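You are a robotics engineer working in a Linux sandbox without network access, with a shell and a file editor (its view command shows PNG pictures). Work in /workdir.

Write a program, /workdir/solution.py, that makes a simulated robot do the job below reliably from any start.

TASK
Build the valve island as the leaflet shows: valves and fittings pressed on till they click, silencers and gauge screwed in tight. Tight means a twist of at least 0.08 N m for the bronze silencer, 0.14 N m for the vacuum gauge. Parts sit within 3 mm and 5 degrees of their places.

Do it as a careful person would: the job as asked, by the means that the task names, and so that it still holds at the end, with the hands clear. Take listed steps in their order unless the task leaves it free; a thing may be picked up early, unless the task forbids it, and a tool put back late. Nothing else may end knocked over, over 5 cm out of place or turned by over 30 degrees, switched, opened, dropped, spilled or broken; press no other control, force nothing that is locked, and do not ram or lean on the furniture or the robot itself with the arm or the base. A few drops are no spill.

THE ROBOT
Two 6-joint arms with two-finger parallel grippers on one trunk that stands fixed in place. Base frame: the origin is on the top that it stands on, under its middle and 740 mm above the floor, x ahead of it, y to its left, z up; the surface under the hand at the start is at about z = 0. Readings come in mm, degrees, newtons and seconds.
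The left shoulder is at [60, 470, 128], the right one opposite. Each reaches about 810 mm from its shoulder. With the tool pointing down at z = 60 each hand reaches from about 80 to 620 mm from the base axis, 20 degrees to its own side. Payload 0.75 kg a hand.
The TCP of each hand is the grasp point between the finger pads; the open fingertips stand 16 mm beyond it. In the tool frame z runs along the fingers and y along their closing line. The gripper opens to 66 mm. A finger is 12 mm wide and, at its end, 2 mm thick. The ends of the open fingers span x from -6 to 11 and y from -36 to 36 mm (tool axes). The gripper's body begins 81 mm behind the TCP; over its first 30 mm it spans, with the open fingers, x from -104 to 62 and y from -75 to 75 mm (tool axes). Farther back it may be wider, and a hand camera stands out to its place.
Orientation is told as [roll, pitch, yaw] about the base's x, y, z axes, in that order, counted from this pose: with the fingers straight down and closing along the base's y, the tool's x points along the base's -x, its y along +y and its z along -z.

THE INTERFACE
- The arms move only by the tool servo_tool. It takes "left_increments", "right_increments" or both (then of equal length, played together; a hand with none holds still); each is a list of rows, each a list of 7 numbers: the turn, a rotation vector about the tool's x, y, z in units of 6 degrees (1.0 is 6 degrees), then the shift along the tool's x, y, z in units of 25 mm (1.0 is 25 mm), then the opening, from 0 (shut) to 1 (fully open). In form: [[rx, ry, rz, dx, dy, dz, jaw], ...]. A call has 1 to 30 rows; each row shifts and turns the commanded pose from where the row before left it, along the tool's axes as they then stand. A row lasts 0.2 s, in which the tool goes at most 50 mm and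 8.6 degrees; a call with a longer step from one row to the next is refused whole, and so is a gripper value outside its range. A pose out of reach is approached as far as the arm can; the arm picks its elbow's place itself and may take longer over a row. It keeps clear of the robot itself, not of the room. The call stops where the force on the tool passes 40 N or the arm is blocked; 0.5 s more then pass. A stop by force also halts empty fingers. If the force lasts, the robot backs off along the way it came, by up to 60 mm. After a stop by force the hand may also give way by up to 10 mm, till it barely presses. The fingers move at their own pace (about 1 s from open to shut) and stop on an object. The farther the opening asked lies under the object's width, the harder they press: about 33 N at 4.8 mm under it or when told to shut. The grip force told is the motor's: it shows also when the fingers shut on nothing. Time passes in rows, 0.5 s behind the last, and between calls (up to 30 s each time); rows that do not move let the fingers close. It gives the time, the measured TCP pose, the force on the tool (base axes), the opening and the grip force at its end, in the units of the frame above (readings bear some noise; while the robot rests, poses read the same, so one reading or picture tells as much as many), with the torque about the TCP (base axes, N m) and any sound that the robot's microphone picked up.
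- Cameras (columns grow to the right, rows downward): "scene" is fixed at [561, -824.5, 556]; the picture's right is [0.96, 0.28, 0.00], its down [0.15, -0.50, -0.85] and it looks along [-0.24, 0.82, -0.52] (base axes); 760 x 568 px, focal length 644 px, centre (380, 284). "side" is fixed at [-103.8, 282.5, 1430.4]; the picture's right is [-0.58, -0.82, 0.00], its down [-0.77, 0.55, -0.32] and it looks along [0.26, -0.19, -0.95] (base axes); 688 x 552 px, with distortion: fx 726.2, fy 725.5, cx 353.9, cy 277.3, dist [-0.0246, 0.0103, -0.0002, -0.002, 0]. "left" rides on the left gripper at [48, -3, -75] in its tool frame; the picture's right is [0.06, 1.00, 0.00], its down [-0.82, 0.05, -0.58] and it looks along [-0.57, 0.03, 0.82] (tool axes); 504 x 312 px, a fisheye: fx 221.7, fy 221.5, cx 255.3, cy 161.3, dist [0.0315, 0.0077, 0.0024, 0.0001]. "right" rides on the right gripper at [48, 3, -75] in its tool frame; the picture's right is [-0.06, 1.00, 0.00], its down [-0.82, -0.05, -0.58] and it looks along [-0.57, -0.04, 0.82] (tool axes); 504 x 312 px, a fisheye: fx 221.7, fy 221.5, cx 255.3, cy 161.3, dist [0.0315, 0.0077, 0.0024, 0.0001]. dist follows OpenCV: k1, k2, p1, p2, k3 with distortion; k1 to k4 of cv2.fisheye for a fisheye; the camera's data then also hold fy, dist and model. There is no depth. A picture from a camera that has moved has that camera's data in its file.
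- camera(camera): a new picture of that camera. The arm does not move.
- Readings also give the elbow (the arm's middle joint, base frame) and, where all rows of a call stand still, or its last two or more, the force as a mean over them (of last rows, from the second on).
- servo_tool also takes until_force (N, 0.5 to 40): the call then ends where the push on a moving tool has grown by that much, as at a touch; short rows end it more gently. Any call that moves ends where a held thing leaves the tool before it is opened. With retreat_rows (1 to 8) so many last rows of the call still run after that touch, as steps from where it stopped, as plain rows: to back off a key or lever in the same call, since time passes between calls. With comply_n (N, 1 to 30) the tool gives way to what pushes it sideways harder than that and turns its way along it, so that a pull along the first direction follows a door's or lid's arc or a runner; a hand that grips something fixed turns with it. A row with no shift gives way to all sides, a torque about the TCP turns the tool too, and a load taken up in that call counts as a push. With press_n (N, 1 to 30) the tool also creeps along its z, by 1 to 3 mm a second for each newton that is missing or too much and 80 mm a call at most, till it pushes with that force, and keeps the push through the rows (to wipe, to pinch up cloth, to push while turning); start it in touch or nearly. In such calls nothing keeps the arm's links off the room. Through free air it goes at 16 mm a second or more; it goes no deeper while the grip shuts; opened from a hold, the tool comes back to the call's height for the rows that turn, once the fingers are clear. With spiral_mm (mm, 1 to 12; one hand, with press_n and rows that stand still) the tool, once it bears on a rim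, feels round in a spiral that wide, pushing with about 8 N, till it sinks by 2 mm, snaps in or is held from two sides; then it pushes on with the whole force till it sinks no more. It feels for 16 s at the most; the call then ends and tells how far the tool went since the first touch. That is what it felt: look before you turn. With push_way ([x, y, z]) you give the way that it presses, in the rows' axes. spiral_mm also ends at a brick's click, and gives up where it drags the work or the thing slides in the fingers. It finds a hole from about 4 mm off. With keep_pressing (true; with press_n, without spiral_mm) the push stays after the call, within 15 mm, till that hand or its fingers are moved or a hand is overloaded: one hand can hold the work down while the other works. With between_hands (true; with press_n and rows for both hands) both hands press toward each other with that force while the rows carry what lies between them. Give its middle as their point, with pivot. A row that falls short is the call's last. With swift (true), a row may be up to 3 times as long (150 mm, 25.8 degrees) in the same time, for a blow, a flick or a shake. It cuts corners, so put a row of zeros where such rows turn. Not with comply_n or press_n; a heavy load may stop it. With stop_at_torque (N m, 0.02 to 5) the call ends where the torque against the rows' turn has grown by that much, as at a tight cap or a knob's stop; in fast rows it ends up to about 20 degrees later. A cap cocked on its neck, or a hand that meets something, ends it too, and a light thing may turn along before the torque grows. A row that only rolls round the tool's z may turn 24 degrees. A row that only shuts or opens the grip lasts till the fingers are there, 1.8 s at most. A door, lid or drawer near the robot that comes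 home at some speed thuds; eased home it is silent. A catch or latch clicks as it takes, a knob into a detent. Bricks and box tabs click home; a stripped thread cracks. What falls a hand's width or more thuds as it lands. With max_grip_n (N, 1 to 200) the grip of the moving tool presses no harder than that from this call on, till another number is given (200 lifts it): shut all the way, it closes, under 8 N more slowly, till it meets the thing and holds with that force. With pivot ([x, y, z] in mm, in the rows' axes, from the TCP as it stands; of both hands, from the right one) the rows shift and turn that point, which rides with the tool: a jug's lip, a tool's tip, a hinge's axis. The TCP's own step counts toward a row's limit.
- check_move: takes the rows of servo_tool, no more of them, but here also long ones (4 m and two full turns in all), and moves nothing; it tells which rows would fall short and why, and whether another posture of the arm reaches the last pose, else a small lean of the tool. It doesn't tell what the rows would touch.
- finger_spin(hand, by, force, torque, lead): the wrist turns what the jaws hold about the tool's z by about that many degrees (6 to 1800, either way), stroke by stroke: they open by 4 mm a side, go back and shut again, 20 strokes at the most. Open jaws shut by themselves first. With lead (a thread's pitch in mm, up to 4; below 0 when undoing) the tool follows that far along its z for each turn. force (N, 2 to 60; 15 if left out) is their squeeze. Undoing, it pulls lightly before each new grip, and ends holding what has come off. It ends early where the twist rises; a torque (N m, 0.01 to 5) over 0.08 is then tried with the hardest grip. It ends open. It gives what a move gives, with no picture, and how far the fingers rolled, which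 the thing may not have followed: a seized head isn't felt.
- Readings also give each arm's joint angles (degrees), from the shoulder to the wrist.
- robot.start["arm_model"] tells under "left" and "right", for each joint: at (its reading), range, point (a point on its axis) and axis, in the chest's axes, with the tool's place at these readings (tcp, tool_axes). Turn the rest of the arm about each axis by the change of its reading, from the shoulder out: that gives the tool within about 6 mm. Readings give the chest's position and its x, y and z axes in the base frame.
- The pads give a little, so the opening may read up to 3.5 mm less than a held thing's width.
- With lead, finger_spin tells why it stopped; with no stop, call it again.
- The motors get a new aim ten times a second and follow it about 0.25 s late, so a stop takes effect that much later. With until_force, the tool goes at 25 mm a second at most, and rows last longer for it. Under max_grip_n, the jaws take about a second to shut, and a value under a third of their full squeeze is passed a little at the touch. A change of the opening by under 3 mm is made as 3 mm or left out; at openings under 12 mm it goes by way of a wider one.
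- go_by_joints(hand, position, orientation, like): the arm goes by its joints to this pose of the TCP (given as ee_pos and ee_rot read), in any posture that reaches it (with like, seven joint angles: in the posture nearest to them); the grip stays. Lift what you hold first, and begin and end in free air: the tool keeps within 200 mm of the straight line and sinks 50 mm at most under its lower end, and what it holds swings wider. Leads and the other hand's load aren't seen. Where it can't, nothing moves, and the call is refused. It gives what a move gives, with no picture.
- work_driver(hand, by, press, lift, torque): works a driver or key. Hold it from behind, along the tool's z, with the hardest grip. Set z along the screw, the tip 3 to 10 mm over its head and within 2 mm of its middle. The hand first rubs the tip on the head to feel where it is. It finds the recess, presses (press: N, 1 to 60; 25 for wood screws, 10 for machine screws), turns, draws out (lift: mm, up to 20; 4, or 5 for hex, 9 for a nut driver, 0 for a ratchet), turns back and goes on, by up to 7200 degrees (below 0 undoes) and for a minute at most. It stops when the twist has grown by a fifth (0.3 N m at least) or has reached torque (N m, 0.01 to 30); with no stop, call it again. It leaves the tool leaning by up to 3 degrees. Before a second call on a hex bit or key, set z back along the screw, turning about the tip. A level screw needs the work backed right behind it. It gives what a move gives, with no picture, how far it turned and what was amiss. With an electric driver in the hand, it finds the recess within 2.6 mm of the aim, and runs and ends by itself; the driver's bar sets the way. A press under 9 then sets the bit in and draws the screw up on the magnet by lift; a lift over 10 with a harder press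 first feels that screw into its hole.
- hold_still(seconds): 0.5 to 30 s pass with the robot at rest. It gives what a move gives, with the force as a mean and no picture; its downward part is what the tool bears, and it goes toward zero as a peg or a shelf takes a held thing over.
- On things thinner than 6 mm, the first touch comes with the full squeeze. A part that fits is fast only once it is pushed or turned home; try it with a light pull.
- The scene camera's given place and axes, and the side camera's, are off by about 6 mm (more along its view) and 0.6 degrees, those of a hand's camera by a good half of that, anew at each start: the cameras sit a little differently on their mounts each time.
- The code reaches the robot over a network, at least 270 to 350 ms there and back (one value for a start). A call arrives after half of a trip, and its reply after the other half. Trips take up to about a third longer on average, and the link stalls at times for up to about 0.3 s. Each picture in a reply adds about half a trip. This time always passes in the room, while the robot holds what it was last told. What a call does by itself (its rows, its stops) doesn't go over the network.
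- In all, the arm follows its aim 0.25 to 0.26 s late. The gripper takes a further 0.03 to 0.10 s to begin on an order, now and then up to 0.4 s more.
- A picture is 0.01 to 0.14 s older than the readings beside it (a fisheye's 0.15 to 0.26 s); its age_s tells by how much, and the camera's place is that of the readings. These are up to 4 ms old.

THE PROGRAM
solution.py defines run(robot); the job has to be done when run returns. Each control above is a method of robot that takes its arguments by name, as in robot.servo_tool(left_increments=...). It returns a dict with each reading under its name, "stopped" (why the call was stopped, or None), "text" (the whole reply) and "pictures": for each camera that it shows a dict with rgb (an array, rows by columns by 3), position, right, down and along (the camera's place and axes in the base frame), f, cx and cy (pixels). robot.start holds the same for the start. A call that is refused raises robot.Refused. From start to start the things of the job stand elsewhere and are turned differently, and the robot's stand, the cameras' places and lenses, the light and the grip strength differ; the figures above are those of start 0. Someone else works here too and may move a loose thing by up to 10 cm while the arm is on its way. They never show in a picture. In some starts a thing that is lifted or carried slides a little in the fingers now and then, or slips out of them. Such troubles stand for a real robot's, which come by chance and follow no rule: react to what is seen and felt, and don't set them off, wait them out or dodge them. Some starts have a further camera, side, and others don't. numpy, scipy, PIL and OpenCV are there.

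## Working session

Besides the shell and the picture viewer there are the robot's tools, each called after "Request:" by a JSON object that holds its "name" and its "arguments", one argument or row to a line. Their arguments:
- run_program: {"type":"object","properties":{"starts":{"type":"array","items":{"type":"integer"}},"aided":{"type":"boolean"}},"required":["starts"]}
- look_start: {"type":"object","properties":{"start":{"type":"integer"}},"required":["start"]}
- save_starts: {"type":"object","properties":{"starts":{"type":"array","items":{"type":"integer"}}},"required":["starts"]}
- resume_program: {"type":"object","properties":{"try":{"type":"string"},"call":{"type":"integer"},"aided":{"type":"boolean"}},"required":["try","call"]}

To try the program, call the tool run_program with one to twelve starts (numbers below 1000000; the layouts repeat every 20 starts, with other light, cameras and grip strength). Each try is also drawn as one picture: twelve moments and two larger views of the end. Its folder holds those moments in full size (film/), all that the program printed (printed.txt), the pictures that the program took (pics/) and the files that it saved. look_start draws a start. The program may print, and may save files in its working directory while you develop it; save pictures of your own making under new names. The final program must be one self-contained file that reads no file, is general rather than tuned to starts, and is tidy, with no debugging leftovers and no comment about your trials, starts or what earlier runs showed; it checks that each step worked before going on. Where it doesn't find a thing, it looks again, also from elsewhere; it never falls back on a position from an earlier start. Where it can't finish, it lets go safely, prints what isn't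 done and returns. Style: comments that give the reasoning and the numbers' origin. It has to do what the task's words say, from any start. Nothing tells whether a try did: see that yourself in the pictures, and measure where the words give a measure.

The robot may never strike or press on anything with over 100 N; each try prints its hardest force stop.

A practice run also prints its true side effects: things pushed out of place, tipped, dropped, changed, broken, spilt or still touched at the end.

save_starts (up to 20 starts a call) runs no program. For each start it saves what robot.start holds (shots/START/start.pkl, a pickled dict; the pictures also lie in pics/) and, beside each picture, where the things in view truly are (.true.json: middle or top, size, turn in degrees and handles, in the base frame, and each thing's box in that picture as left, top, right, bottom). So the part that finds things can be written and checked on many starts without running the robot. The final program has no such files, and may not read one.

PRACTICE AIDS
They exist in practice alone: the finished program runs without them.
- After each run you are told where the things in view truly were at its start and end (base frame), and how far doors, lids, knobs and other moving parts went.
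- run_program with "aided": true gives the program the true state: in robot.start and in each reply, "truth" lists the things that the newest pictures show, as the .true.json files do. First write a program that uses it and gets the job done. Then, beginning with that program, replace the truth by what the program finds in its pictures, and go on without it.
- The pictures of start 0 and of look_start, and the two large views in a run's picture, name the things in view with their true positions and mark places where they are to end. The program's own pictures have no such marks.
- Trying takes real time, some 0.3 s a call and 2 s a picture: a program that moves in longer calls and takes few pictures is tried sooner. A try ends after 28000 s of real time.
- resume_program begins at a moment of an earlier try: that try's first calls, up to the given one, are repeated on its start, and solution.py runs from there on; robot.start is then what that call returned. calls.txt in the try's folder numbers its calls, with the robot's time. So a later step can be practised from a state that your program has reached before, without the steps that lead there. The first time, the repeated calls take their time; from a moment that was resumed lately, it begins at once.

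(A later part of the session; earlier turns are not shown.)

```bash
cd /workdir && ls runs | tail -30 && wc -l src/* dev/*.py
```

```text
014_start25
014_start26
014_start27
014_start28
014_start29
014_start30
015_start27
015_start31
015_start32
015_start33
015_start34
015_start36
015_start37
015_start38
015_start39
016_start0
016_start4
016_start9
017_start0
017_start4
017_start9
018_start0
018_start4
018_start9
019_start0
019_start21
019_start23
019_start26
019_start4
019_start9
    96 src/a_head.py
   265 src/b_arm.py
   185 src/c_model.py
   253 src/d_view.py
   203 src/e_room.py
   152 src/f_find.py
    85 src/g_kind.py
   118 src/h_plan.py
   339 src/i_look.py
   138 src/j_job.py
   234 src/k_main.py
    19 dev/ba.py
     4 dev/cal.py
     4 dev/cal2.py
    25 dev/cam0.py
    29 dev/common.py
    71 dev/dbg.py
    27 dev/e1.py
    26 dev/e10.py
    37 dev/e11.py
    45 dev/e2.py
    36 dev/e3.py
    15 dev/e4.py
    32 dev/e5.py
    16 dev/e6.py
    32 dev/e7.py
    12 dev/e8.py
   110 dev/fit0.py
    25 dev/geo.py
    90 dev/kin0.py
  2068 dev/lib.py
    21 dev/man0.py
     6 dev/mkresume.py
    21 dev/mkstates.py
    11 dev/mkstates2.py
    11 dev/mont.py
    62 dev/off.py
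     1 dev/states.py
  4924 total
```

```bash
cd /workdir && cat dev/e11.py && for s in 0 4 9 21 23 26; do echo "== $s"; grep -E "SEEK|seek|after|push|Trouble|MOVE" runs/019_start$s/printed.txt | cut -c1-220; done
```

```text
ONLY = {(2, 0), (2, 1), (2, 2), (2, 3), (3, 0), (3, 1)}; CAP[0] = 620
def insert(self, move):
    arm, kind = move.arm, move.part.kind
    seat, entry = inverse(self.block) @ move.goal, kind.travel + 1.5
    mode = sum(p.seat is not None for p in self.parts)
    for attempt in range(3):
        view = self.carry(move, kind.travel + 18)
        goal = self.local_block([view], move.goal[:3, 3], [(kind.shape, view.tool @ move.held)]) @ seat
        tool = aligned(kind, arm.tool, move.held, goal)
        tip = apply(move.held, [0, 0, -kind.travel * kind.is_round])
        for _ in range(2):
            if np.linalg.norm(arm.funnel(raised(tool, entry), -UP, tip)[:2]) < 1.5:
                break
        arm.heard.clear()
        force = 24 if mode % 2 == 0 and not kind.twist else 8
        t = arm.reply['clock']; width = 2 + attempt + (mode // 2 == 1) * 2
        arm.seek(width, force)
        off = apply(arm.tool, tip) - apply(tool, tip)
        print("    SEEK", force, width, 't %.1f' % (arm.reply['clock'] - t), off, arm.force, arm.heard, 'q', arm.q.round())
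        arm.command = arm.q - arm.trail(arm.q, np.zeros(6)); arm.resync()
        print("    after", apply(arm.tool, tip) - apply(tool, tip), arm.force)
        if off[2] < kind.travel - 3.5:
            return
        arm.glide(raised(arm.tool, 18))
    raise Trouble("a %s does not go in" % kind.name)
Job.insert = insert
def push(self, arm, most):
    for force in range(3, most + 10, 3):
        if "snap" in arm.heard or arm.force[2] > most or not arm.nudge(0 * UP, 3, rest=1):
            break
    print("    push", force, arm.force, arm.heard)
    return "snap" in arm.heard
Job.push = push
def screw(self, part): self.inspect(part); part.fast = part.checked = True
Job.screw = screw
Job.missing = lambda self, kind: (len(kind.seats) - sum(part.kind is kind for part in self.parts))
== 0
    examine push-in fitting 0.8 [532.59 447.24   8.16] 4.0
MOVE push-in fitting 0 left seat cost 12.0 16 25 leans [38. 50.] t 22.1
    seek ['clock: 82.5', 'the left tool went since the first touch: [0.1, 0.1, -0.2]']
    SEEK 24 2 t 18.3 [ 0.15 -0.23  0.8 ] [-9.   1.5 12.9] set() q [ 74.  49.  61. -53.  76. -79.]
    after [ 0.01 -0.14  0.95] [-2.1  2.3  1.9]
      heard snap in ['nudge', 'push', 'bring'] 93.6
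    push 27 [-0.2 -4.8 22.1] {'snap'}
    inspect push-in fitting 0.92 [-0.17  0.3   0.11  0.99  0.69 -4.41]
    examine push-in fitting 0.9 [493.78 342.86  15.97] 1.3
MOVE push-in fitting 1 left seat cost 10.3 16 28 leans [40. 50.] t 122.6
    seek ['clock: 177.0', 'the left tool went since the first touch: [0.0, -0.3, -0.1]']
    SEEK 8 2 t 18.2 [ 0.63 -0.64  1.06] [-6.   1.9  8.2] set() q [ 72.  45.  69. -52.  79. -73.]
    after [ 0.51 -0.54  1.05] [-1.1  1.9  1.8]
      heard snap in ['nudge', 'push', 'bring'] 189.5
    push 30 [-0.4 -2.2 23.8] {'snap'}
    inspect push-in fitting 0.91 [-0.31  0.26  0.38  0.73  0.71 -2.45]
    examine push-in fitting 0.97 [266.89 301.91  16.28] 2.4
MOVE push-in fitting 2 left seat cost 10.7 16 28 leans [41. 50.] t 217.7
    seek ['clock: 275.9', 'the left tool went since the first touch: [-0.2, 0.8, -0.3]']
    SEEK 24 4 t 18.0 [-0.04  0.32  1.03] [1.8 2.1 5.2] set() q [ 71.  34.  90. -58.  68. -67.]
    after [-0.17  0.13  0.89] [-0.2  1.8  1.4]
      heard snap in ['nudge', 'push', 'bring'] 288.3
    push 30 [ 0.1 -3.6 20.7] {'snap'}
    inspect push-in fitting 0.88 [-0.13  0.01  0.54 -0.08  0.02 -4.82]
    examine push-in fitting 0.94 [489.08 252.84  16.24] 4.6
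MOVE push-in fitting 3 left bench cost 15.5 16 28 leans [10. 10.] t 319.3
    examine push-in fitting 0.77 [240.52  -3.79   8.9 ] 4.4
MOVE push-in fitting 3 right seat cost 10.4 16 28 leans [40. 50.] t 10.4
    seek ['clock: 429.1', 'the right tool went since the first touch: [0.2, -0.5, -1.0]']
    SEEK 8 4 t 19.6 [0.86 0.26 0.91] [12.7 17.7  6.8] set() q [ 74.  48.  64. -57.  52. -86.]
    after [0.76 0.4  1.03] [0.4 2.  0.6]
      heard snap in ['nudge', 'push', 'bring'] 442.7
    push 33 [ 7.5 11.6 22.9] {'snap'}
    inspect push-in fitting 0.76 [-0.05  0.36  0.54  1.05  0.48 -0.78]
MOVE bronze silencer 0 left seat cost 9.8 19 31 leans [50. 40.] t 476.3
    seek ['clock: 547.8', 'the left tool went since the first touch: [-2.2, 0.4, -0.4]']
    SEEK 8 2 t 17.6 [-1.75 -0.51  8.06] [-0.9  0.2 11.2] set() q [ 48.  44.  57. -20. 103. -75.]
    after [-1.87 -0.82  8.18] [-0.8  2.8  0.3]
    seek ['clock: 578.6', 'the left tool went since the first touch: [-1.9, -1.0, -0.4]']
    SEEK 8 3 t 17.6 [-1.33 -1.29  8.45] [-1.8  3.2  6.6] set() q [ 50.  36.  70. -24.  90. -88.]
    after [-1.39 -1.73  8.56] [-0.6  2.7 -1. ]
    seek ['clock: 609.2', 'the left tool went since the first touch: [-5.4, -0.5, -1.7]']
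    SEEK 8 4 t 17.6 [-5.   -1.16  7.73] [-0.6 -2.6  9.6] set() q [ 51.  37.  71. -24.  90. -87.]
    after [-5.14 -0.67  7.88] [-1.7  1.7 -0.9]
Trouble: a bronze silencer does not go in.
== 4
    examine push-in fitting 0.92 [476.18 372.04  16.77] 1.0
MOVE push-in fitting 0 left seat cost 9.8 16 28 leans [40. 50.] t 21.5
    seek ['clock: 62.0', 'the left tool went since the first touch: [-0.7, -0.2, -7.4]', 'stopped in row 2 (left hand): it sank and bears again, or is held from two sides; the commanded pose is now the measured one']
    SEEK 24 2 t 4.1 [-0.   -2.09  1.18] [-2.3  4.6  5.4] set() q [ 52.  40.  74.  49.  41. -77.]
    after [-0.05 -1.77  1.6 ] [-2.2  1.2 -0.3]
      heard snap in ['nudge', 'push', 'bring'] 74.7
    push 30 [ 4.4 -5.3 25. ] {'snap'}
    inspect push-in fitting 0.86 [ 0.12  0.31  0.4  -0.11  0.26 -1.55]
    examine push-in fitting 0.95 [470.64 225.82  16.7 ] 1.1
MOVE push-in fitting 1 left seat cost 10.2 16 28 leans [41. 50.] t 113.2
    seek ['clock: 169.4', 'the left tool went since the first touch: [0.2, 2.5, -0.5]']
    SEEK 8 2 t 18.3 [0.45 1.61 1.22] [-5.1  1.1  8.8] set() q [ 49.  34.  86.  51.  39. -83.]
    after [0.4  1.57 1.46] [-1.8  2.2  1.8]
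      heard snap in ['nudge', 'push', 'bring'] 180.7
    push 27 [  5.5 -13.2  16.6] {'snap'}
    inspect push-in fitting 0.9 [-0.33  0.18  0.31  0.34  0.85  1.01]
    examine push-in fitting 1.0 [223.92 199.4   16.11] 1.3
      near push-in fitting 0.91 1.3
MOVE push-in fitting 2 left bench cost 15.3 16 28 leans [1. 0.] t 208.0
    examine push-in fitting 0.89 [242.85  -4.3    8.05] 0.7
MOVE push-in fitting 2 right seat cost 10.1 16 28 leans [39. 50.] t 102.1
    seek ['clock: 302.6', 'the right tool went since the first touch: [-1.4, -0.9, -7.8]', 'stopped in row 2 (right hand): it sank and bears again, or is held from two sides; the commanded pose is now the measured one']
    SEEK 24 4 t 6.1 [0.13 0.26 2.06] [-0.5 -4.  -0.8] set() q [ 74.  53.  53. -50.  85. -70.]
    after [0.38 0.14 2.66] [-0.4 -1.3 -0.2]
      heard snap in ['nudge', 'push', 'bring'] 315.3
    push 30 [ 0.8  5.7 22.6] {'snap'}
    inspect push-in fitting 0.81 [-0.25 -0.    0.14 -0.24  0.33 -3.57]
    examine push-in fitting 0.93 [226.87 129.12   8.05] 1.6
MOVE push-in fitting 3 left bench cost 15.3 16 28 leans [1. 0.] t 351.1
    examine push-in fitting 0.83 [244.25   4.29   8.6 ] 1.6
MOVE push-in fitting 3 left seat cost 10.4 16 28 leans [41. 50.] t 397.0
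    seek ['clock: 434.8', 'the left tool went since the first touch: [-1.1, 0.0, -6.9]', 'stopped in row 2 (left hand): it sank and bears again, or is held from two sides; the commanded pose is now the measured one']
    SEEK 8 4 t 4.0 [-0.41 -0.47  3.79] [-2.2  1.5  3.9] set() q [ 73.  38.  81. -55.  72. -64.]
    after [-0.55 -0.46  3.86] [-0.6  2.9  2.5]
      heard snap in ['nudge', 'push', 'bring'] 447.4
    push 30 [ 0.3 -2.9 23.1] {'snap'}
    inspect push-in fitting 0.78 [ 0.09  0.4   1.    0.47 -0.12  0.93]
MOVE bronze silencer 0 right bench cost 16.3 19 31 leans [13. 10.] t 490.4
MOVE bronze silencer 0 right seat cost 11.6 19 31 leans [41. 50.] t 549.5
    seek ['clock: 601.4', 'the right tool went since the first touch: [-0.4, -1.3, -8.3]', 'stopped in row 2 (right hand): it sank and bears again, or is held from two sides; the commanded pose is now the measured one']
    SEEK 8 2 t 7.6 [ 2.52  1.88 -0.  ] [ 3.3  2.9 -3.9] set() q [  64.   46.   64.  -50.   32. -109.]
    after [2.95 1.44 0.78] [-0.9 -1.  -0.1]
== 9
    examine push-in fitting 0.84 [269.94 409.72  16.64] 0.6
MOVE push-in fitting 0 left seat cost 11.4 16 28 leans [29. 60.] t 23.1
    seek ['clock: 64.8', 'the left tool went since the first touch: [-0.9, 0.1, -6.8]', 'stopped in row 2 (left hand): it sank and bears again, or is held from two sides; the commanded pose is now the measured one']
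    SEEK 24 2 t 4.8 [0.76 0.03 1.25] [-0.8  1.2  2. ] set() q [ 78.  52.  59. -54.  95. 125.]
    after [ 0.69 -0.03  1.31] [0.7 2.3 2. ]
      heard snap in ['nudge', 'push', 'bring'] 75.7
    push 27 [-1.1 -1.3 19.8] {'snap'}
    inspect push-in fitting 0.79 [-0.05  0.04 -0.05 -0.2  -0.5   2.21]
    examine push-in fitting 0.88 [479.42 157.16   8.68] 1.1
MOVE push-in fitting 1 left bench cost 16.9 16 28 leans [1. 0.] t 105.0
    examine push-in fitting 0.97 [227.96  -5.4    7.31] 2.5
MOVE push-in fitting 1 right seat cost 12.0 16 28 leans [40. 50.] t 12.2
    seek ['clock: 210.8', 'the right tool went since the first touch: [-1.1, -0.6, -0.5]']
    SEEK 8 2 t 18.2 [-0.11  0.1   1.71] [ 5.1  4.9 10.1] set() q [ 78.  47.  66. -57.  64. -78.]
    after [0.17 0.18 1.98] [ 1.  -0.3  1.6]
      heard snap in ['nudge', 'push', 'bring'] 224.2
    push 33 [ 2.9  8.7 24.7] {'snap'}
    inspect push-in fitting 0.83 [-0.22  0.38  0.04  1.58  0.77 -0.65]
    examine push-in fitting 0.89 [226.47 321.53  10.38] 0.9
MOVE push-in fitting 2 left bench cost 19.5 16 28 leans [17. 30.] t 259.9
    examine push-in fitting 0.98 [231.5   -6.36   7.32] 2.2
MOVE push-in fitting 2 right seat cost 12.0 16 28 leans [40. 50.] t 236.3
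    seek ['clock: 365.6', 'the right tool went since the first touch: [-0.5, -0.6, -7.1]', 'stopped in row 2 (right hand): it sank and bears again, or is held from two sides; the commanded pose is now the measured one']
    SEEK 24 4 t 5.4 [0.38 0.76 1.68] [-0.7 -4.2 -1.3] set() q [ 79.  54.  51. -52.  64. -88.]
    after [0.31 0.57 1.66] [ 0.7 -2.   0.3]
      heard snap in ['nudge', 'push', 'bring'] 378.9
    push 33 [ 2.5 10.3 24.7] {'snap'}
    inspect push-in fitting 0.84 [ 0.33  0.82 -0.23  2.46 -0.1   1.92]
    examine push-in fitting 0.89 [396.32 541.98   9.33] 0.6
MOVE push-in fitting 3 left bench cost 26.0 16 22 leans [15.  0.] t 413.3
    examine push-in fitting 0.84 [233.23   6.41   7.82] 2.6
MOVE push-in fitting 3 left seat cost 11.9 16 28 leans [41. 50.] t 460.5
    seek ['clock: 512.4', 'the left tool went since the first touch: [0.5, 0.2, -0.3]']
    SEEK 8 4 t 18.0 [ 0.21 -0.38  1.18] [ 7.2  1.6 14.3] set() q [ 37.  46.  67.  25. 108.  36.]
    after [ 0.1  -0.31  1.35] [1.1 1.  6.3]
      heard snap in ['nudge', 'push', 'bring'] 523.5
    push 27 [ 2.5  0.9 21. ] {'snap'}
    inspect push-in fitting 0.83 [ 0.01 -0.1   0.09 -0.05  0.03  0.43]
MOVE bronze silencer 0 right bench cost 18.4 19 31 leans [15. 20.] t 563.3
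== 21
    examine push-in fitting 0.77 [354.05 333.25  16.24] 1.9
MOVE push-in fitting 0 left seat cost 11.3 16 28 leans [39. 50.] t 23.6
    seek ['clock: 77.8', 'the left tool went since the first touch: [0.2, -0.4, -0.3]']
    SEEK 24 2 t 18.3 [ 0.79 -0.29  1.14] [-3.6 -0.5 12.8] set() q [ 74.  51.  57. -56.  83. -73.]
    after [ 0.81 -0.23  1.14] [-1.5 -0.5  3.4]
      heard snap in ['nudge', 'push', 'bring'] 90.5
    push 30 [ 0.6 -4.  22.7] {'snap'}
    inspect push-in fitting 0.95 [ 0.53  0.14 -0.23 -0.35 -0.13  2.53]
    examine push-in fitting 0.93 [277.19 487.43  16.73] 2.4
      near push-in fitting 0.95 1.7
MOVE push-in fitting 1 left seat cost 17.3 16 22 leans [40. 50.] t 121.4
Trouble: a push-in fitting is not where it was.
    gone push-in fitting [251.24 522.61  12.61] 0.12
  spotted push-in fitting [243.54 468.61  17.3 ] 0.96
    examine push-in fitting 0.91 [244.84 469.1   17.41] 1.4
      near push-in fitting 0.84 2.1
MOVE push-in fitting 1 left seat cost 11.5 16 28 leans [40. 50.] t 185.6
    seek ['clock: 225.8', 'the left tool went since the first touch: [-0.4, 0.0, -6.1]', 'stopped in row 2 (left hand): it sank and bears again, or is held from two sides; the commanded pose is now the measured one']
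    SEEK 8 2 t 3.8 [ 0.63 -0.81  1.28] [-2.8  2.3  3.8] set() q [ 73.  38.  83. -62.  69. -67.]
    after [ 0.61 -0.92  1.42] [0.3 0.6 1.6]
      heard snap in ['nudge', 'push', 'bring'] 237.0
    push 27 [ 0.3 -3.9 21.3] {'snap'}
    inspect push-in fitting 0.89 [-0.04  0.14  0.18  0.24  0.56  0.54]
    examine push-in fitting 0.95 [238.08 317.66  15.71] 1.7
MOVE push-in fitting 2 left bench cost 15.5 16 28 leans [11. 10.] t 264.5
    examine push-in fitting 0.8 [245.64   2.82   8.39] 0.9
MOVE push-in fitting 2 left seat cost 10.2 16 28 leans [40. 50.] t 319.3
    seek ['clock: 368.0', 'the left tool went since the first touch: [-0.3, 1.0, -7.7]', 'stopped in row 2 (left hand): it sank and bears again, or is held from two sides; the commanded pose is now the measured one']
    SEEK 24 4 t 9.8 [ 1.79 -0.94  0.5 ] [0.1 1.7 6.6] set() q [ 71.  30. 100. -71.  59. -61.]
    after [ 1.84 -1.03  0.56] [-0.6  2.2  1.8]
      heard snap in ['nudge', 'push', 'bring'] 380.6
    push 30 [-1.1 -0.5 24.4] {'snap'}
    inspect push-in fitting 0.92 [-0.06  0.29  0.33  0.48  0.66 -3.24]
    examine push-in fitting 0.8 [273.35 420.79  15.51] 1.9
MOVE push-in fitting 3 left bench cost 17.6 16 28 leans [1. 0.] t 408.3
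Trouble: the arm was stopped on its way.
  spotted push-in fitting [329.6  271.42   8.56] 0.94
    examine push-in fitting 0.88 [328.95 271.4    8.07] 1.0
MOVE push-in fitting 3 left bench cost 18.1 16 28 leans [15.  0.] t 496.0
    examine push-in fitting 0.94 [245.86   1.65   8.12] 2.1
MOVE push-in fitting 3 left seat cost 10.2 16 28 leans [40. 50.] t 542.1
      heard snap in ['seek', 'insert', 'bring'] 591.7
    seek ['clock: 591.7', 'the left tool went since the first touch: [-0.2, 0.3, -1.5]', 'heard: snap', 'stopped in row 2 (left hand): it sank and bears again, or is held from two sides; the commanded pose is now the mea
    SEEK 8 4 t 13.0 [ 0.33 -0.29  0.3 ] [ 2.8  0.7 -1.8] {'snap'} q [ 67.  21. 115. -79.  50. -58.]
    after [ 0.43 -0.43  0.22] [ 1.3 -0.9 -0.5]
    push 3 [ 1.3 -0.9 -0.5] {'snap'}
    inspect push-in fitting 0.91 [-0.21  0.12 -0.1   1.09 -0.11  4.16]
== 23
    examine push-in fitting 0.92 [337.69 199.4   17.  ] 2.5
MOVE push-in fitting 0 left seat cost 11.0 16 28 leans [42. 50.] t 21.3
    seek ['clock: 79.6', 'the left tool went since the first touch: [0.0, 0.9, -10.8]', 'stopped in row 2 (left hand): it sank and bears again, or is held from two sides; the commanded pose is now the measured one']
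    SEEK 24 2 t 12.5 [ 2.65  0.03 -2.16] [0.  2.3 2.1] set() q [ 77.  46.  67. -57.  60.  96.]
    after [ 2.43  0.09 -2.13] [0.3 2.4 0.7]
      heard snap in ['nudge', 'push', 'bring'] 92.1
    push 30 [ 0.3 -3.9 24. ] {'snap'}
    inspect push-in fitting 0.82 [ 0.12  0.46 -0.29  1.38  0.61  4.8 ]
    examine push-in fitting 0.99 [247.58 169.82   9.72] 2.7
MOVE push-in fitting 1 left seat cost 12.2 16 28 leans [52. 50.] t 131.3
    seek ['clock: 181.9', 'the left tool went since the first touch: [-0.4, 0.8, -6.2]', 'stopped in row 2 (left hand): it sank and bears again, or is held from two sides; the commanded pose is now the measured one']
    SEEK 8 2 t 8.8 [ 0.56 -0.61  0.81] [-1.   1.8  1.7] set() q [ 78.  45.  72. -56.  69. -71.]
    after [ 0.4  -0.55  0.92] [-0.7  1.3  0.5]
      heard snap in ['nudge', 'push', 'bring'] 193.4
    push 27 [ 1.7 -6.6 20.7] {'snap'}
    inspect push-in fitting 0.97 [-0.05 -0.13  0.63 -0.3   0.22  0.3 ]
    examine push-in fitting 0.99 [238.27 442.21   8.22] 1.6
      near push-in fitting 0.94 2.4
MOVE push-in fitting 2 left bench cost 22.8 16 25 leans [18. 10.] t 223.7
    examine push-in fitting 0.91 [220.36   4.87   6.66] 1.0
MOVE push-in fitting 2 left seat cost 11.8 16 28 leans [39. 50.] t 274.7
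    seek ['clock: 315.7', 'the left tool went since the first touch: [-0.3, 0.8, -7.3]', 'stopped in row 2 (left hand): it sank and bears again, or is held from two sides; the commanded pose is now the measured one']
    SEEK 24 4 t 4.5 [ 0.62 -0.22  0.65] [-1.   1.7  4. ] set() q [ 78.  43.  75. -53.  77. -64.]
    after [ 0.63 -0.19  0.74] [0.9 1.5 0.3]
      heard snap in ['nudge', 'push', 'bring'] 327.1
    push 27 [-1.7 -3.2 22.1] {'snap'}
Trouble: a straight move is out of reach.
Trouble: no free way.
Trouble: no free way.
Trouble: no free way.
Trouble: no free way.
Trouble: no free way.
Trouble: no free way.
Trouble: no free way.
Trouble: no free way.
Trouble: no free way.
Trouble: no free way.
Trouble: no free way.
Trouble: no free way.
Trouble: no free way.
Trouble: no free way.
Trouble: no free way.
Trouble: no free way.
Trouble: no free way.
Trouble: no free way.
Trouble: no free way.
Trouble: no free way.
Trouble: no free way.
Not done: push-in fitting 3, push-in fitting 4, bronze silencer 1, bronze silencer 2.
== 26
    examine push-in fitting 0.9 [479.9  268.92  18.11] 0.6
MOVE push-in fitting 0 left bench cost 16.5 16 28 leans [11. 10.] t 21.1
    examine push-in fitting 0.94 [244.44   5.06   7.46] 2.2
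MOVE push-in fitting 0 left seat cost 10.4 16 28 leans [40. 50.] t 72.8
    seek ['clock: 129.2', 'the left tool went since the first touch: [-2.8, 4.6, -9.3]', 'stopped in row 2 (left hand): it sank and bears again, or is held from two sides; the commanded pose is now the measured one']
    SEEK 24 2 t 14.9 [ 1.15 -0.91  0.32] [-1.2  2.2  3.1] set() q [ 76.  48.  64. -63.  57. -84.]
    after [ 1.04 -0.94  0.39] [-0.6  0.6 -0.5]
      heard snap in ['nudge', 'push', 'bring'] 141.1
    push 30 [ 3.3 -6.7 21.2] {'snap'}
    inspect push-in fitting 0.79 [ 0.13  0.51  0.02  0.57 -0.57 -3.24]
    examine push-in fitting 0.89 [480.79 176.86  15.22] 0.7
MOVE push-in fitting 1 left bench cost 16.6 16 28 leans [12. 20.] t 182.7
    examine push-in fitting 0.96 [242.95  -3.47   6.89] 1.5
MOVE push-in fitting 1 right seat cost 10.2 16 28 leans [40. 50.] t 171.8
Trouble: a push-in fitting is not where it was.
    examine push-in fitting 0.86 [242.7   -2.39   8.61] 0.9
MOVE push-in fitting 1 right seat cost 10.2 16 28 leans [40. 50.] t 303.9
    seek ['clock: 360.4', 'the right tool went since the first touch: [-0.6, 0.5, -0.5]']
    SEEK 8 2 t 18.6 [0.35 0.24 0.73] [ 1.5 -2.4 12.1] set() q [ 72.  55.  50. -47.  97. -59.]
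    after [0.45 0.09 0.77] [-0.3  1.   3.7]
      heard snap in ['nudge', 'push', 'bring'] 372.4
    push 30 [-0.6  3.1 22.6] {'snap'}
    inspect push-in fitting 0.79 [-0.22  0.06  0.56 -0.38 -0.31  1.1 ]
    examine push-in fitting 0.94 [512.49 394.72  10.37] 0.8
MOVE push-in fitting 2 left bench cost 18.0 16 28 leans [15.  0.] t 406.8
    examine push-in fitting 1.01 [239.91  -6.56   6.68] 4.7
MOVE push-in fitting 2 right seat cost 10.3 16 28 leans [40. 50.] t 395.5
      heard snap in ['seek', 'insert', 'bring'] 506.1
    seek ['clock: 506.1', 'the right tool went since the first touch: [-0.3, -0.6, -2.2]', 'heard: snap', 'stopped in row 2 (right hand): it sank and bears again, or is held from two sides; the commanded pose is now the 
    SEEK 24 4 t 8.6 [ 1.46  0.31 -0.36] [ 2.   3.6 -1.4] {'snap'} q [ 75.  47.  65. -55.  76. -67.]
    after [ 1.55  0.28 -0.37] [1.9 1.3 0.3]
    push 3 [1.9 1.3 0.3] {'snap'}
    inspect push-in fitting 0.8 [-0.03  0.44  0.25  0.85  0.88 -1.19]
    examine push-in fitting 1.02 [225.35 351.53   8.9 ] 1.1
MOVE push-in fitting 3 left bench cost 19.4 30 42 leans [1. 0.] t 538.6
    examine push-in fitting 0.94 [240.79   4.5    7.07] 1.0
MOVE push-in fitting 3 left seat cost 10.4 16 28 leans [41. 50.] t 586.9
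```

```bash
cd /workdir && cat src/a_head.py src/b_arm.py
```

```text
"""Builds the valve island with two arms."""
import re

import cv2
import numpy as np
from scipy.ndimage import maximum_filter
from scipy.optimize import least_squares
from scipy.spatial import ConvexHull
from scipy.spatial.transform import Rotation

cv2.setNumThreads(1)


class Trouble(Exception):
    """A step did not work out; the caller looks again and plans anew."""


# ---------------------------------------------------------------- poses (4 x 4, mm and degrees)

def shift(x=0.0, y=0.0, z=0.0):
    pose = np.eye(4)
    pose[:3, 3] = x, y, z
    return pose


def _turn(i, j, degrees):
    c, s = np.cos(np.radians(degrees)), np.sin(np.radians(degrees))
    pose = np.eye(4)
    pose[i, i], pose[i, j], pose[j, i], pose[j, j] = c, -s, s, c
    return pose


def rot_x(degrees):
    return _turn(1, 2, degrees)


def rot_y(degrees):
    return _turn(2, 0, degrees)


def rot_z(degrees):
    return _turn(0, 1, degrees)


def make_pose(axes, place):
    pose = np.eye(4)
    pose[:3, :3], pose[:3, 3] = axes, place
    return pose


def inverse(pose):
    return make_pose(pose[:3, :3].T, -pose[:3, :3].T @ pose[:3, 3])


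def apply(pose, points):
    return np.asarray(points, float) @ pose[:3, :3].T + pose[:3, 3]


def from_vector(six):
    """Pose from a shift and a rotation vector."""
    return make_pose(Rotation.from_rotvec(six[3:], degrees=True).as_matrix(), six[:3])


def to_vector(pose):
    return np.r_[pose[:3, 3], Rotation.from_matrix(pose[:3, :3]).as_rotvec(degrees=True)]


def turned(pose, degrees):
    """The pose turned on the spot, about the vertical."""
    return make_pose(rot_z(degrees)[:3, :3] @ pose[:3, :3], pose[:3, 3])


def raised(poses, heights, way=(0, 0, 1)):
    poses = np.array(poses)
    poses[..., :3, 3] += np.asarray(heights, float)[..., None] * way
    return poses


def between(a, b, share):
    return a @ from_vector(to_vector(inverse(a) @ b) * share)


def wrap(degrees):
    return (degrees + 180) % 360 - 180


def heading(vector):
    return np.degrees(np.arctan2(vector[1], vector[0]))


def unit(vector):
    return vector / (np.linalg.norm(vector, axis=-1, keepdims=True) + 1e-12)


UP = np.array([0.0, 0.0, 1.0])
FINGERS_DOWN = rot_y(180)       # the tool's pose that the readings' angles are counted from


# ---------------------------------------------------------------- the arms

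# Link lengths as robot.start["arm_model"] gives them. Its third joint is fixed and left out.
UPPER_ARM = np.array([59.55, 0.0, 300.0])
FOREARM, WRIST_TO_TCP = 300.0, 199.7
# The joints' ranges less 4 degrees, cut so that the arm is never quite stretched or folded, nor its wrist straight.
JOINT_LOW = np.array([-171.0, -100, 30, -130, 12, -171])
JOINT_HIGH = np.array([171.0, 66, 152, 130, 122, 171])
SIGN = {"left": -1, "right": 1}         # the left arm counts its waist and its two rolls the other way round
FULL_GAP = 66.0
FINGERTIP = np.array([3.4, 0.0, 15.3])      # in the tool's frame: the tips lie a little to the camera's side of the TCP


def shoulder_of(side):
    return np.array([60.0, -470.0 * SIGN[side], 128.0])


def links(side, q):
    """The frames of the upper arm (at the shoulder), the forearm (at the elbow), the wrist and the tool."""
    s = SIGN[side]
    upper = shift(*shoulder_of(side)) @ rot_z(s * q[0]) @ rot_y(q[1])
    fore = upper @ shift(*UPPER_ARM) @ rot_y(q[2])
    wrist = fore @ shift(z=FOREARM) @ rot_z(s * q[3])
    return upper, fore, wrist, wrist @ rot_y(q[4]) @ rot_z(s * q[5]) @ shift(z=WRIST_TO_TCP)


def forward(side, q):
    return links(side, q)[3]


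def jacobian(side, q):
    """Columns: the TCP's shift (mm) and the tool's turn (degrees) for a degree of each joint."""
    upper, fore, wrist, tool = links(side, q)
    s = SIGN[side]
    axes = np.array([[0, 0, s], upper[:3, 1], fore[:3, 1], s * wrist[:3, 2], wrist[:3, 1], s * tool[:3, 2]])
    points = np.array([f[:3, 3] for f in (upper, upper, fore, wrist, wrist, wrist)])
    return np.vstack([np.radians(np.cross(axes, tool[:3, 3] - points)).T, axes.T])


def backward(side, tools):
    """Joint angles (elbow up, wrist not flipped) for one tool pose or a stack of them; NaN where out of reach."""
    s = SIGN[side]
    wrist = tools[..., :3, 3] - WRIST_TO_TCP * tools[..., :3, 2] - shoulder_of(side)
    waist = np.arctan2(wrist[..., 1], wrist[..., 0])
    upper, crook = np.linalg.norm(UPPER_ARM), np.arctan2(UPPER_ARM[0], UPPER_ARM[2])
    cos_bend = ((wrist ** 2).sum(-1) - upper ** 2 - FOREARM ** 2) / (2 * upper * FOREARM)
    bend = np.arccos(np.where(np.abs(cos_bend) < 1, cos_bend, np.nan))
    lean = (np.arctan2(np.hypot(wrist[..., 0], wrist[..., 1]), wrist[..., 2])
            - np.arctan2(FOREARM * np.sin(bend), upper + FOREARM * cos_bend))
    cw, sw, cp, sp = np.cos(waist), np.sin(waist), np.cos(lean + bend), np.sin(lean + bend)
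    fore = np.stack([np.stack(row, -1) for row in
                     ((cw * cp, sw * cp, -sp), (-sw, cw, 0 * cw), (cw * sp, sw * sp, cp))], -2)
    m = fore @ tools[..., :3, :3]
    return np.degrees(np.stack([s * waist, lean - crook, bend + crook, s * np.arctan2(m[..., 1, 2], m[..., 0, 2]),
                                np.arccos(np.clip(m[..., 2, 2], -1, 1)),
                                s * np.arctan2(m[..., 2, 1], -m[..., 2, 0])], -1))


class Arm:
    """One arm. It keeps three things apart: the command, the motors' readings and the true joint angles.

    The true angles are the readings plus six offsets, which calibrate() finds. The readings trail the command by
    the sag and the friction of each joint; moves add that trail to the command beforehand.
    """

    def __init__(self, robot, side):
        self.robot, self.side = robot, side
        self.offset = np.zeros(6)
        self.heard = set()                      # the sounds during its calls
        self.failures = []                      # tool poses at which a grip has failed
        self.take(robot.start)
        self.jaw = min(1.0, (self.gap + 0.5) / FULL_GAP)
        self.command = self.q.copy()
        self.way = np.zeros(6)                  # the way each joint went last
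        picture = robot.start["pictures"][side]
        axes = Rotation.from_matrix(np.array([picture["right"], picture["down"], picture["along"]]).T).as_matrix()
        self.told_mount = inverse(self.tool) @ make_pose(axes, picture["position"])
        self.mount = self.finger_mount = self.told_mount        # the camera in the tool's frame

    def take(self, reply):
        """Notes a reply's readings. The joint angles come rounded to 0.1 degrees, so the pose refines them."""
        self.reply = reply
        rough = np.delete(reply[self.side + "_joint angles"], 2)
        turn = Rotation.from_euler("xyz", reply[self.side + "_ee_rot"], degrees=True).as_matrix()
        tool = forward(self.side, rough)
        miss = np.r_[reply[self.side + "_ee_pos"] - tool[:3, 3],
                     Rotation.from_matrix(turn @ FINGERS_DOWN[:3, :3] @ tool[:3, :3].T).as_rotvec(degrees=True)]
        weight = np.array([1, 1, 1, 3, 3, 3.0])
        rows = np.vstack([jacobian(self.side, rough) * weight[:, None], 3 * np.eye(6)])
        self.q = rough + np.linalg.lstsq(rows, np.r_[miss * weight, np.zeros(6)], rcond=None)[0]
        self.gap = reply[self.side + "_finger_gap"]
        self.force = np.array(reply[self.side + "_contact_force"])
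        self.heard |= set(re.findall(r"\w+", str(reply.get("heard") or "")))

    @property
    def tool(self):
        return forward(self.side, self.q + self.offset)

    def joints_for(self, tools):
        return backward(self.side, tools) - self.offset

    def trail(self, q, way):
        """Reading minus command for joints that come to rest after going the given ways (+1, -1).

        The numbers are a fit to a hundred free moves. Only the shoulder's depend on the posture, by the torque
        (N m) with which the arm's weight loads it.
        """
        upper, fore, wrist, tool = links(self.side, q)
        out = unit(np.cross(upper[:3, 1], [0, 0, 1.0]))
        elbow, hand, tcp = ((f[:3, 3] - upper[:3, 3]) @ out / 1000 for f in (fore, wrist, tool))
        load = 9.81 * (0.78 * elbow + 0.92 * hand + 0.36 * tcp)
        rising = np.array([-0.17, -0.25 + 0.07 * load, -0.2, -0.25, -0.25, -0.28])
        falling = np.array([0.17, 0.8 + 0.215 * load, 1.05, 0.25, 0.35, 0.28])
        return np.where(way > 0, rising, np.where(way < 0, falling, (rising + falling) / 2))

    def call(self, control, **arguments):
        try:
            self.take(getattr(self.robot, control)(**arguments))
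        except self.robot.Refused as refusal:
            raise Trouble("the robot refused a move (%s)" % refusal) from None
        return self.reply

    def play(self, commands, rest=0, **options):
        """Sends joint commands as rows, one or more to each, and tells whether all of them were carried out."""
        rows, q = [], self.command
        for goal in commands:
            parts = 1
            while True:
                tools = [forward(self.side, q + (goal - q) * i / parts) for i in range(parts + 1)]
                steps = np.array([to_vector(inverse(a) @ b) for a, b in zip(tools, tools[1:])])
                # A row may go 50 mm and 8.6 degrees.
                if np.linalg.norm(steps[:, :3], axis=1).max() < 48 and np.linalg.norm(steps[:, 3:], axis=1).max() < 8.4:
                    break
                parts += 1
            rows += [[*(step[3:] / 6), *(step[:3] / 25), self.jaw] for step in steps]
            q = goal
        rows += [[0, 0, 0, 0, 0, 0, self.jaw]] * rest
        for first in range(0, len(rows), 30):
            chunk = [[float(v) for v in row] for row in rows[first:first + 30]]
            reply = self.call("servo_tool", **{self.side + "_increments": chunk}, **options)
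            if reply["stopped"] or "out of reach" in reply["text"]:
                print("   STOP", [l for l in reply["text"].split("\n") if not l.startswith(("left", "right", "chest"))])  #DBG
                self.lose_track()
                return False
        self.command = q
        return True

    def lose_track(self):
        """After a stop the robot has set the command anew, near to where the arm stands."""
        self.command, self.way = self.q.copy(), np.zeros(6)

    def follow(self, path, rest=0, **options):
        """Takes the readings along a path of joint angles, a row to each."""
        commands, q, way = [], self.q, self.way.copy()
        held = self.q - self.command
        for goal in path:
            going = np.abs(goal - q) > 0.02
            turning_back = going & (np.sign(goal - q) != way)
            way = np.where(going, np.sign(goal - q), way)
            held = np.where(going, self.trail(goal, way), held)
            if not commands and turning_back.any() and len(path) > 1:
                commands.append(q - held)       # takes up the friction first, so that all joints set off together
            commands.append(goal - held)
            q = goal
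        done = self.play(commands, rest, **options)
        if done:
            self.way = way
        return done

    def glide(self, tool, step=6.0, **options):
        """Takes the tool to a pose in a straight line, by step mm a row."""
        start = self.tool
        gap = to_vector(inverse(start) @ tool)
        count = int(np.ceil(max(np.linalg.norm(gap[:3]) / step, np.linalg.norm(gap[3:]) / min(step, 6.0), 1)))
        path = self.joints_for(np.array([between(start, tool, (i + 1) / count) for i in range(count)]))
        if not np.isfinite(path).all() or np.abs(np.diff(np.vstack([self.q, path]), axis=0)).max() > 40:
            raise Trouble("a straight move is out of reach")
        return self.follow(path, **options)

    def swing(self, goals, **options):
        """Goes through the given joint angles, straight in joint space, at up to 40 mm and 7.5 degrees a row."""
        path, q = [], self.q
        for goal in goals:
            tools = [forward(self.side, q + (goal - q) * i / 8) for i in range(9)]
            steps = np.array([to_vector(inverse(a) @ b) for a, b in zip(tools, tools[1:])])
            count = int(np.ceil(8 * max(np.linalg.norm(steps[:, :3], axis=1).max() / 40,
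                                        np.linalg.norm(steps[:, 3:], axis=1).max() / 7.5, 0.1)))
            path += [q + (goal - q) * (i + 1) / count for i in range(count)]
            q = goal
        return self.follow(path, **options)

    def nudge(self, step, force=0.0, rest=0):
        """Shifts the command by step (mm, base frame) at 3 mm a row, and has it push down with force newtons more.

        The joints are springs. Just lowering the command would push sideways too, so each joint is wound up by the
        torque that the push needs of it. Their stiffness (N m a radian) was measured against the bench.
        """
        slopes = jacobian(self.side, self.q + self.offset)
        turn = np.linalg.solve(slopes, np.r_[step, 0, 0, 0])
        way = np.sign(turn) * (np.abs(turn) > 0.03)
        # A joint first has to cross what is left of its friction. That is known only to some tenths of a degree.
        turn += way * np.maximum(way * (self.q - self.command - self.trail(self.q, way)) - [0.12, 0.35, 0.35, 0.3, 0.3, 0.3], 0)
        self.way = np.where(way, way, self.way)
        turn += np.degrees(-force * np.degrees(slopes[2]) / 1000 / [230, 230, 230, 120, 120, 120])
        rows = int(max(np.linalg.norm(step) / 3, abs(force) / 4)) + 1
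        return self.play([self.command + turn * (i + 1) / rows for i in range(rows)], rest)

    def funnel(self, tool, way, point=FINGERTIP, length=12.0):
        """Brings a point of the tool exactly to its place, coming along way from about length mm off.

        A joint that turns back must first cross its friction, which makes corrections on the spot futile. So the hand
        comes in by ever smaller steps, each aimed anew, on the slant that best keeps the three big joints turning.
        """
        goal = apply(tool, point)
        slants = np.array([length * (np.array([x, y, 0]) / 4 - way) for x, y in unit(np.indices((5, 5)).reshape(2, -1).T - 2.0)])
        turns = np.linalg.solve(jacobian(self.side, self.joints_for(tool) + self.offset), np.c_[slants, 0 * slants].T)
        slant = slants[np.argmax(np.nan_to_num(np.abs(turns[:3].T) * [2, 1, 1]).min(1))]
        tools = np.array([shift(*slant * share) @ tool for share in (1.4, 1.4, 1.2, 1.0)])
        self.resync()
        if not np.isfinite(self.joints_for(tools)).all() or not self.follow(self.joints_for(tools)):
            raise Trouble("the arm can't come near")
        for share in (0.65, 0.35, 0.15, 0.0):
            if not self.nudge(goal + slant * share - apply(self.tool, point)):
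                raise Trouble("the arm was stopped")
        print("      funnel", apply(self.tool, point) - goal, to_vector(inverse(tool) @ self.tool)[3:])  #DBG
        return apply(self.tool, point) - goal

    def relax(self):
        """Brings the command back to where the arm stands, so that it presses on nothing."""
        self.play([self.q - self.trail(self.q, np.zeros(6))])
        self.way = np.zeros(6)

    def roll(self, degrees):
        """Rolls the tool about its z, by up to 24 degrees a row. Returns the motor's twist at the end, in N m."""
        count = int(np.ceil(abs(degrees) / 23))
        reply = self.call("servo_tool", **{self.side + "_increments": [[0, 0, float(degrees) / count / 6, 0, 0, 0, self.jaw]] * count})
        self.command = self.command + [0, 0, 0, 0, 0, degrees * SIGN[self.side]]
        if reply["stopped"] or "out of reach" in reply["text"]:
            self.lose_track()
            raise Trouble("the wrist was stopped")
        return float(-self.tool[:3, 2] @ reply[self.side + "_torque"])

    def set_gap(self, gap, rows=1, **options):
        self.jaw = float(np.clip(gap / FULL_GAP, 0, 1))
        self.play([], rows, **options)

    def resync(self):
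        """Gives the command anew, as a whole. Summed up from many rows, it strays by some millimetres."""
        tool = forward(self.side, self.command)
        angles = Rotation.from_matrix((tool @ FINGERS_DOWN)[:3, :3]).as_euler("xyz", degrees=True)
        self.call("go_by_joints", hand=self.side, position=tool[:3, 3].tolist(), orientation=angles.tolist(),
                  like=np.insert(self.command, 2, 0).tolist())

    def seek(self, width, force):
        """Has the robot feel for a hole in a spiral of this width, and press on with force once it has found it."""
        down = (-forward(self.side, self.command)[2, :3]).tolist()
        self.play([], 2, press_n=force, spiral_mm=width, push_way=down)
        print("    seek", [l for l in self.reply["text"].split("\n") if not l.startswith(("left", "right", "chest"))])  #DBG
        self.lose_track()

    def look(self):
        picture = self.robot.camera(camera=self.side)["pictures"][self.side]
        return View(picture, self)
```

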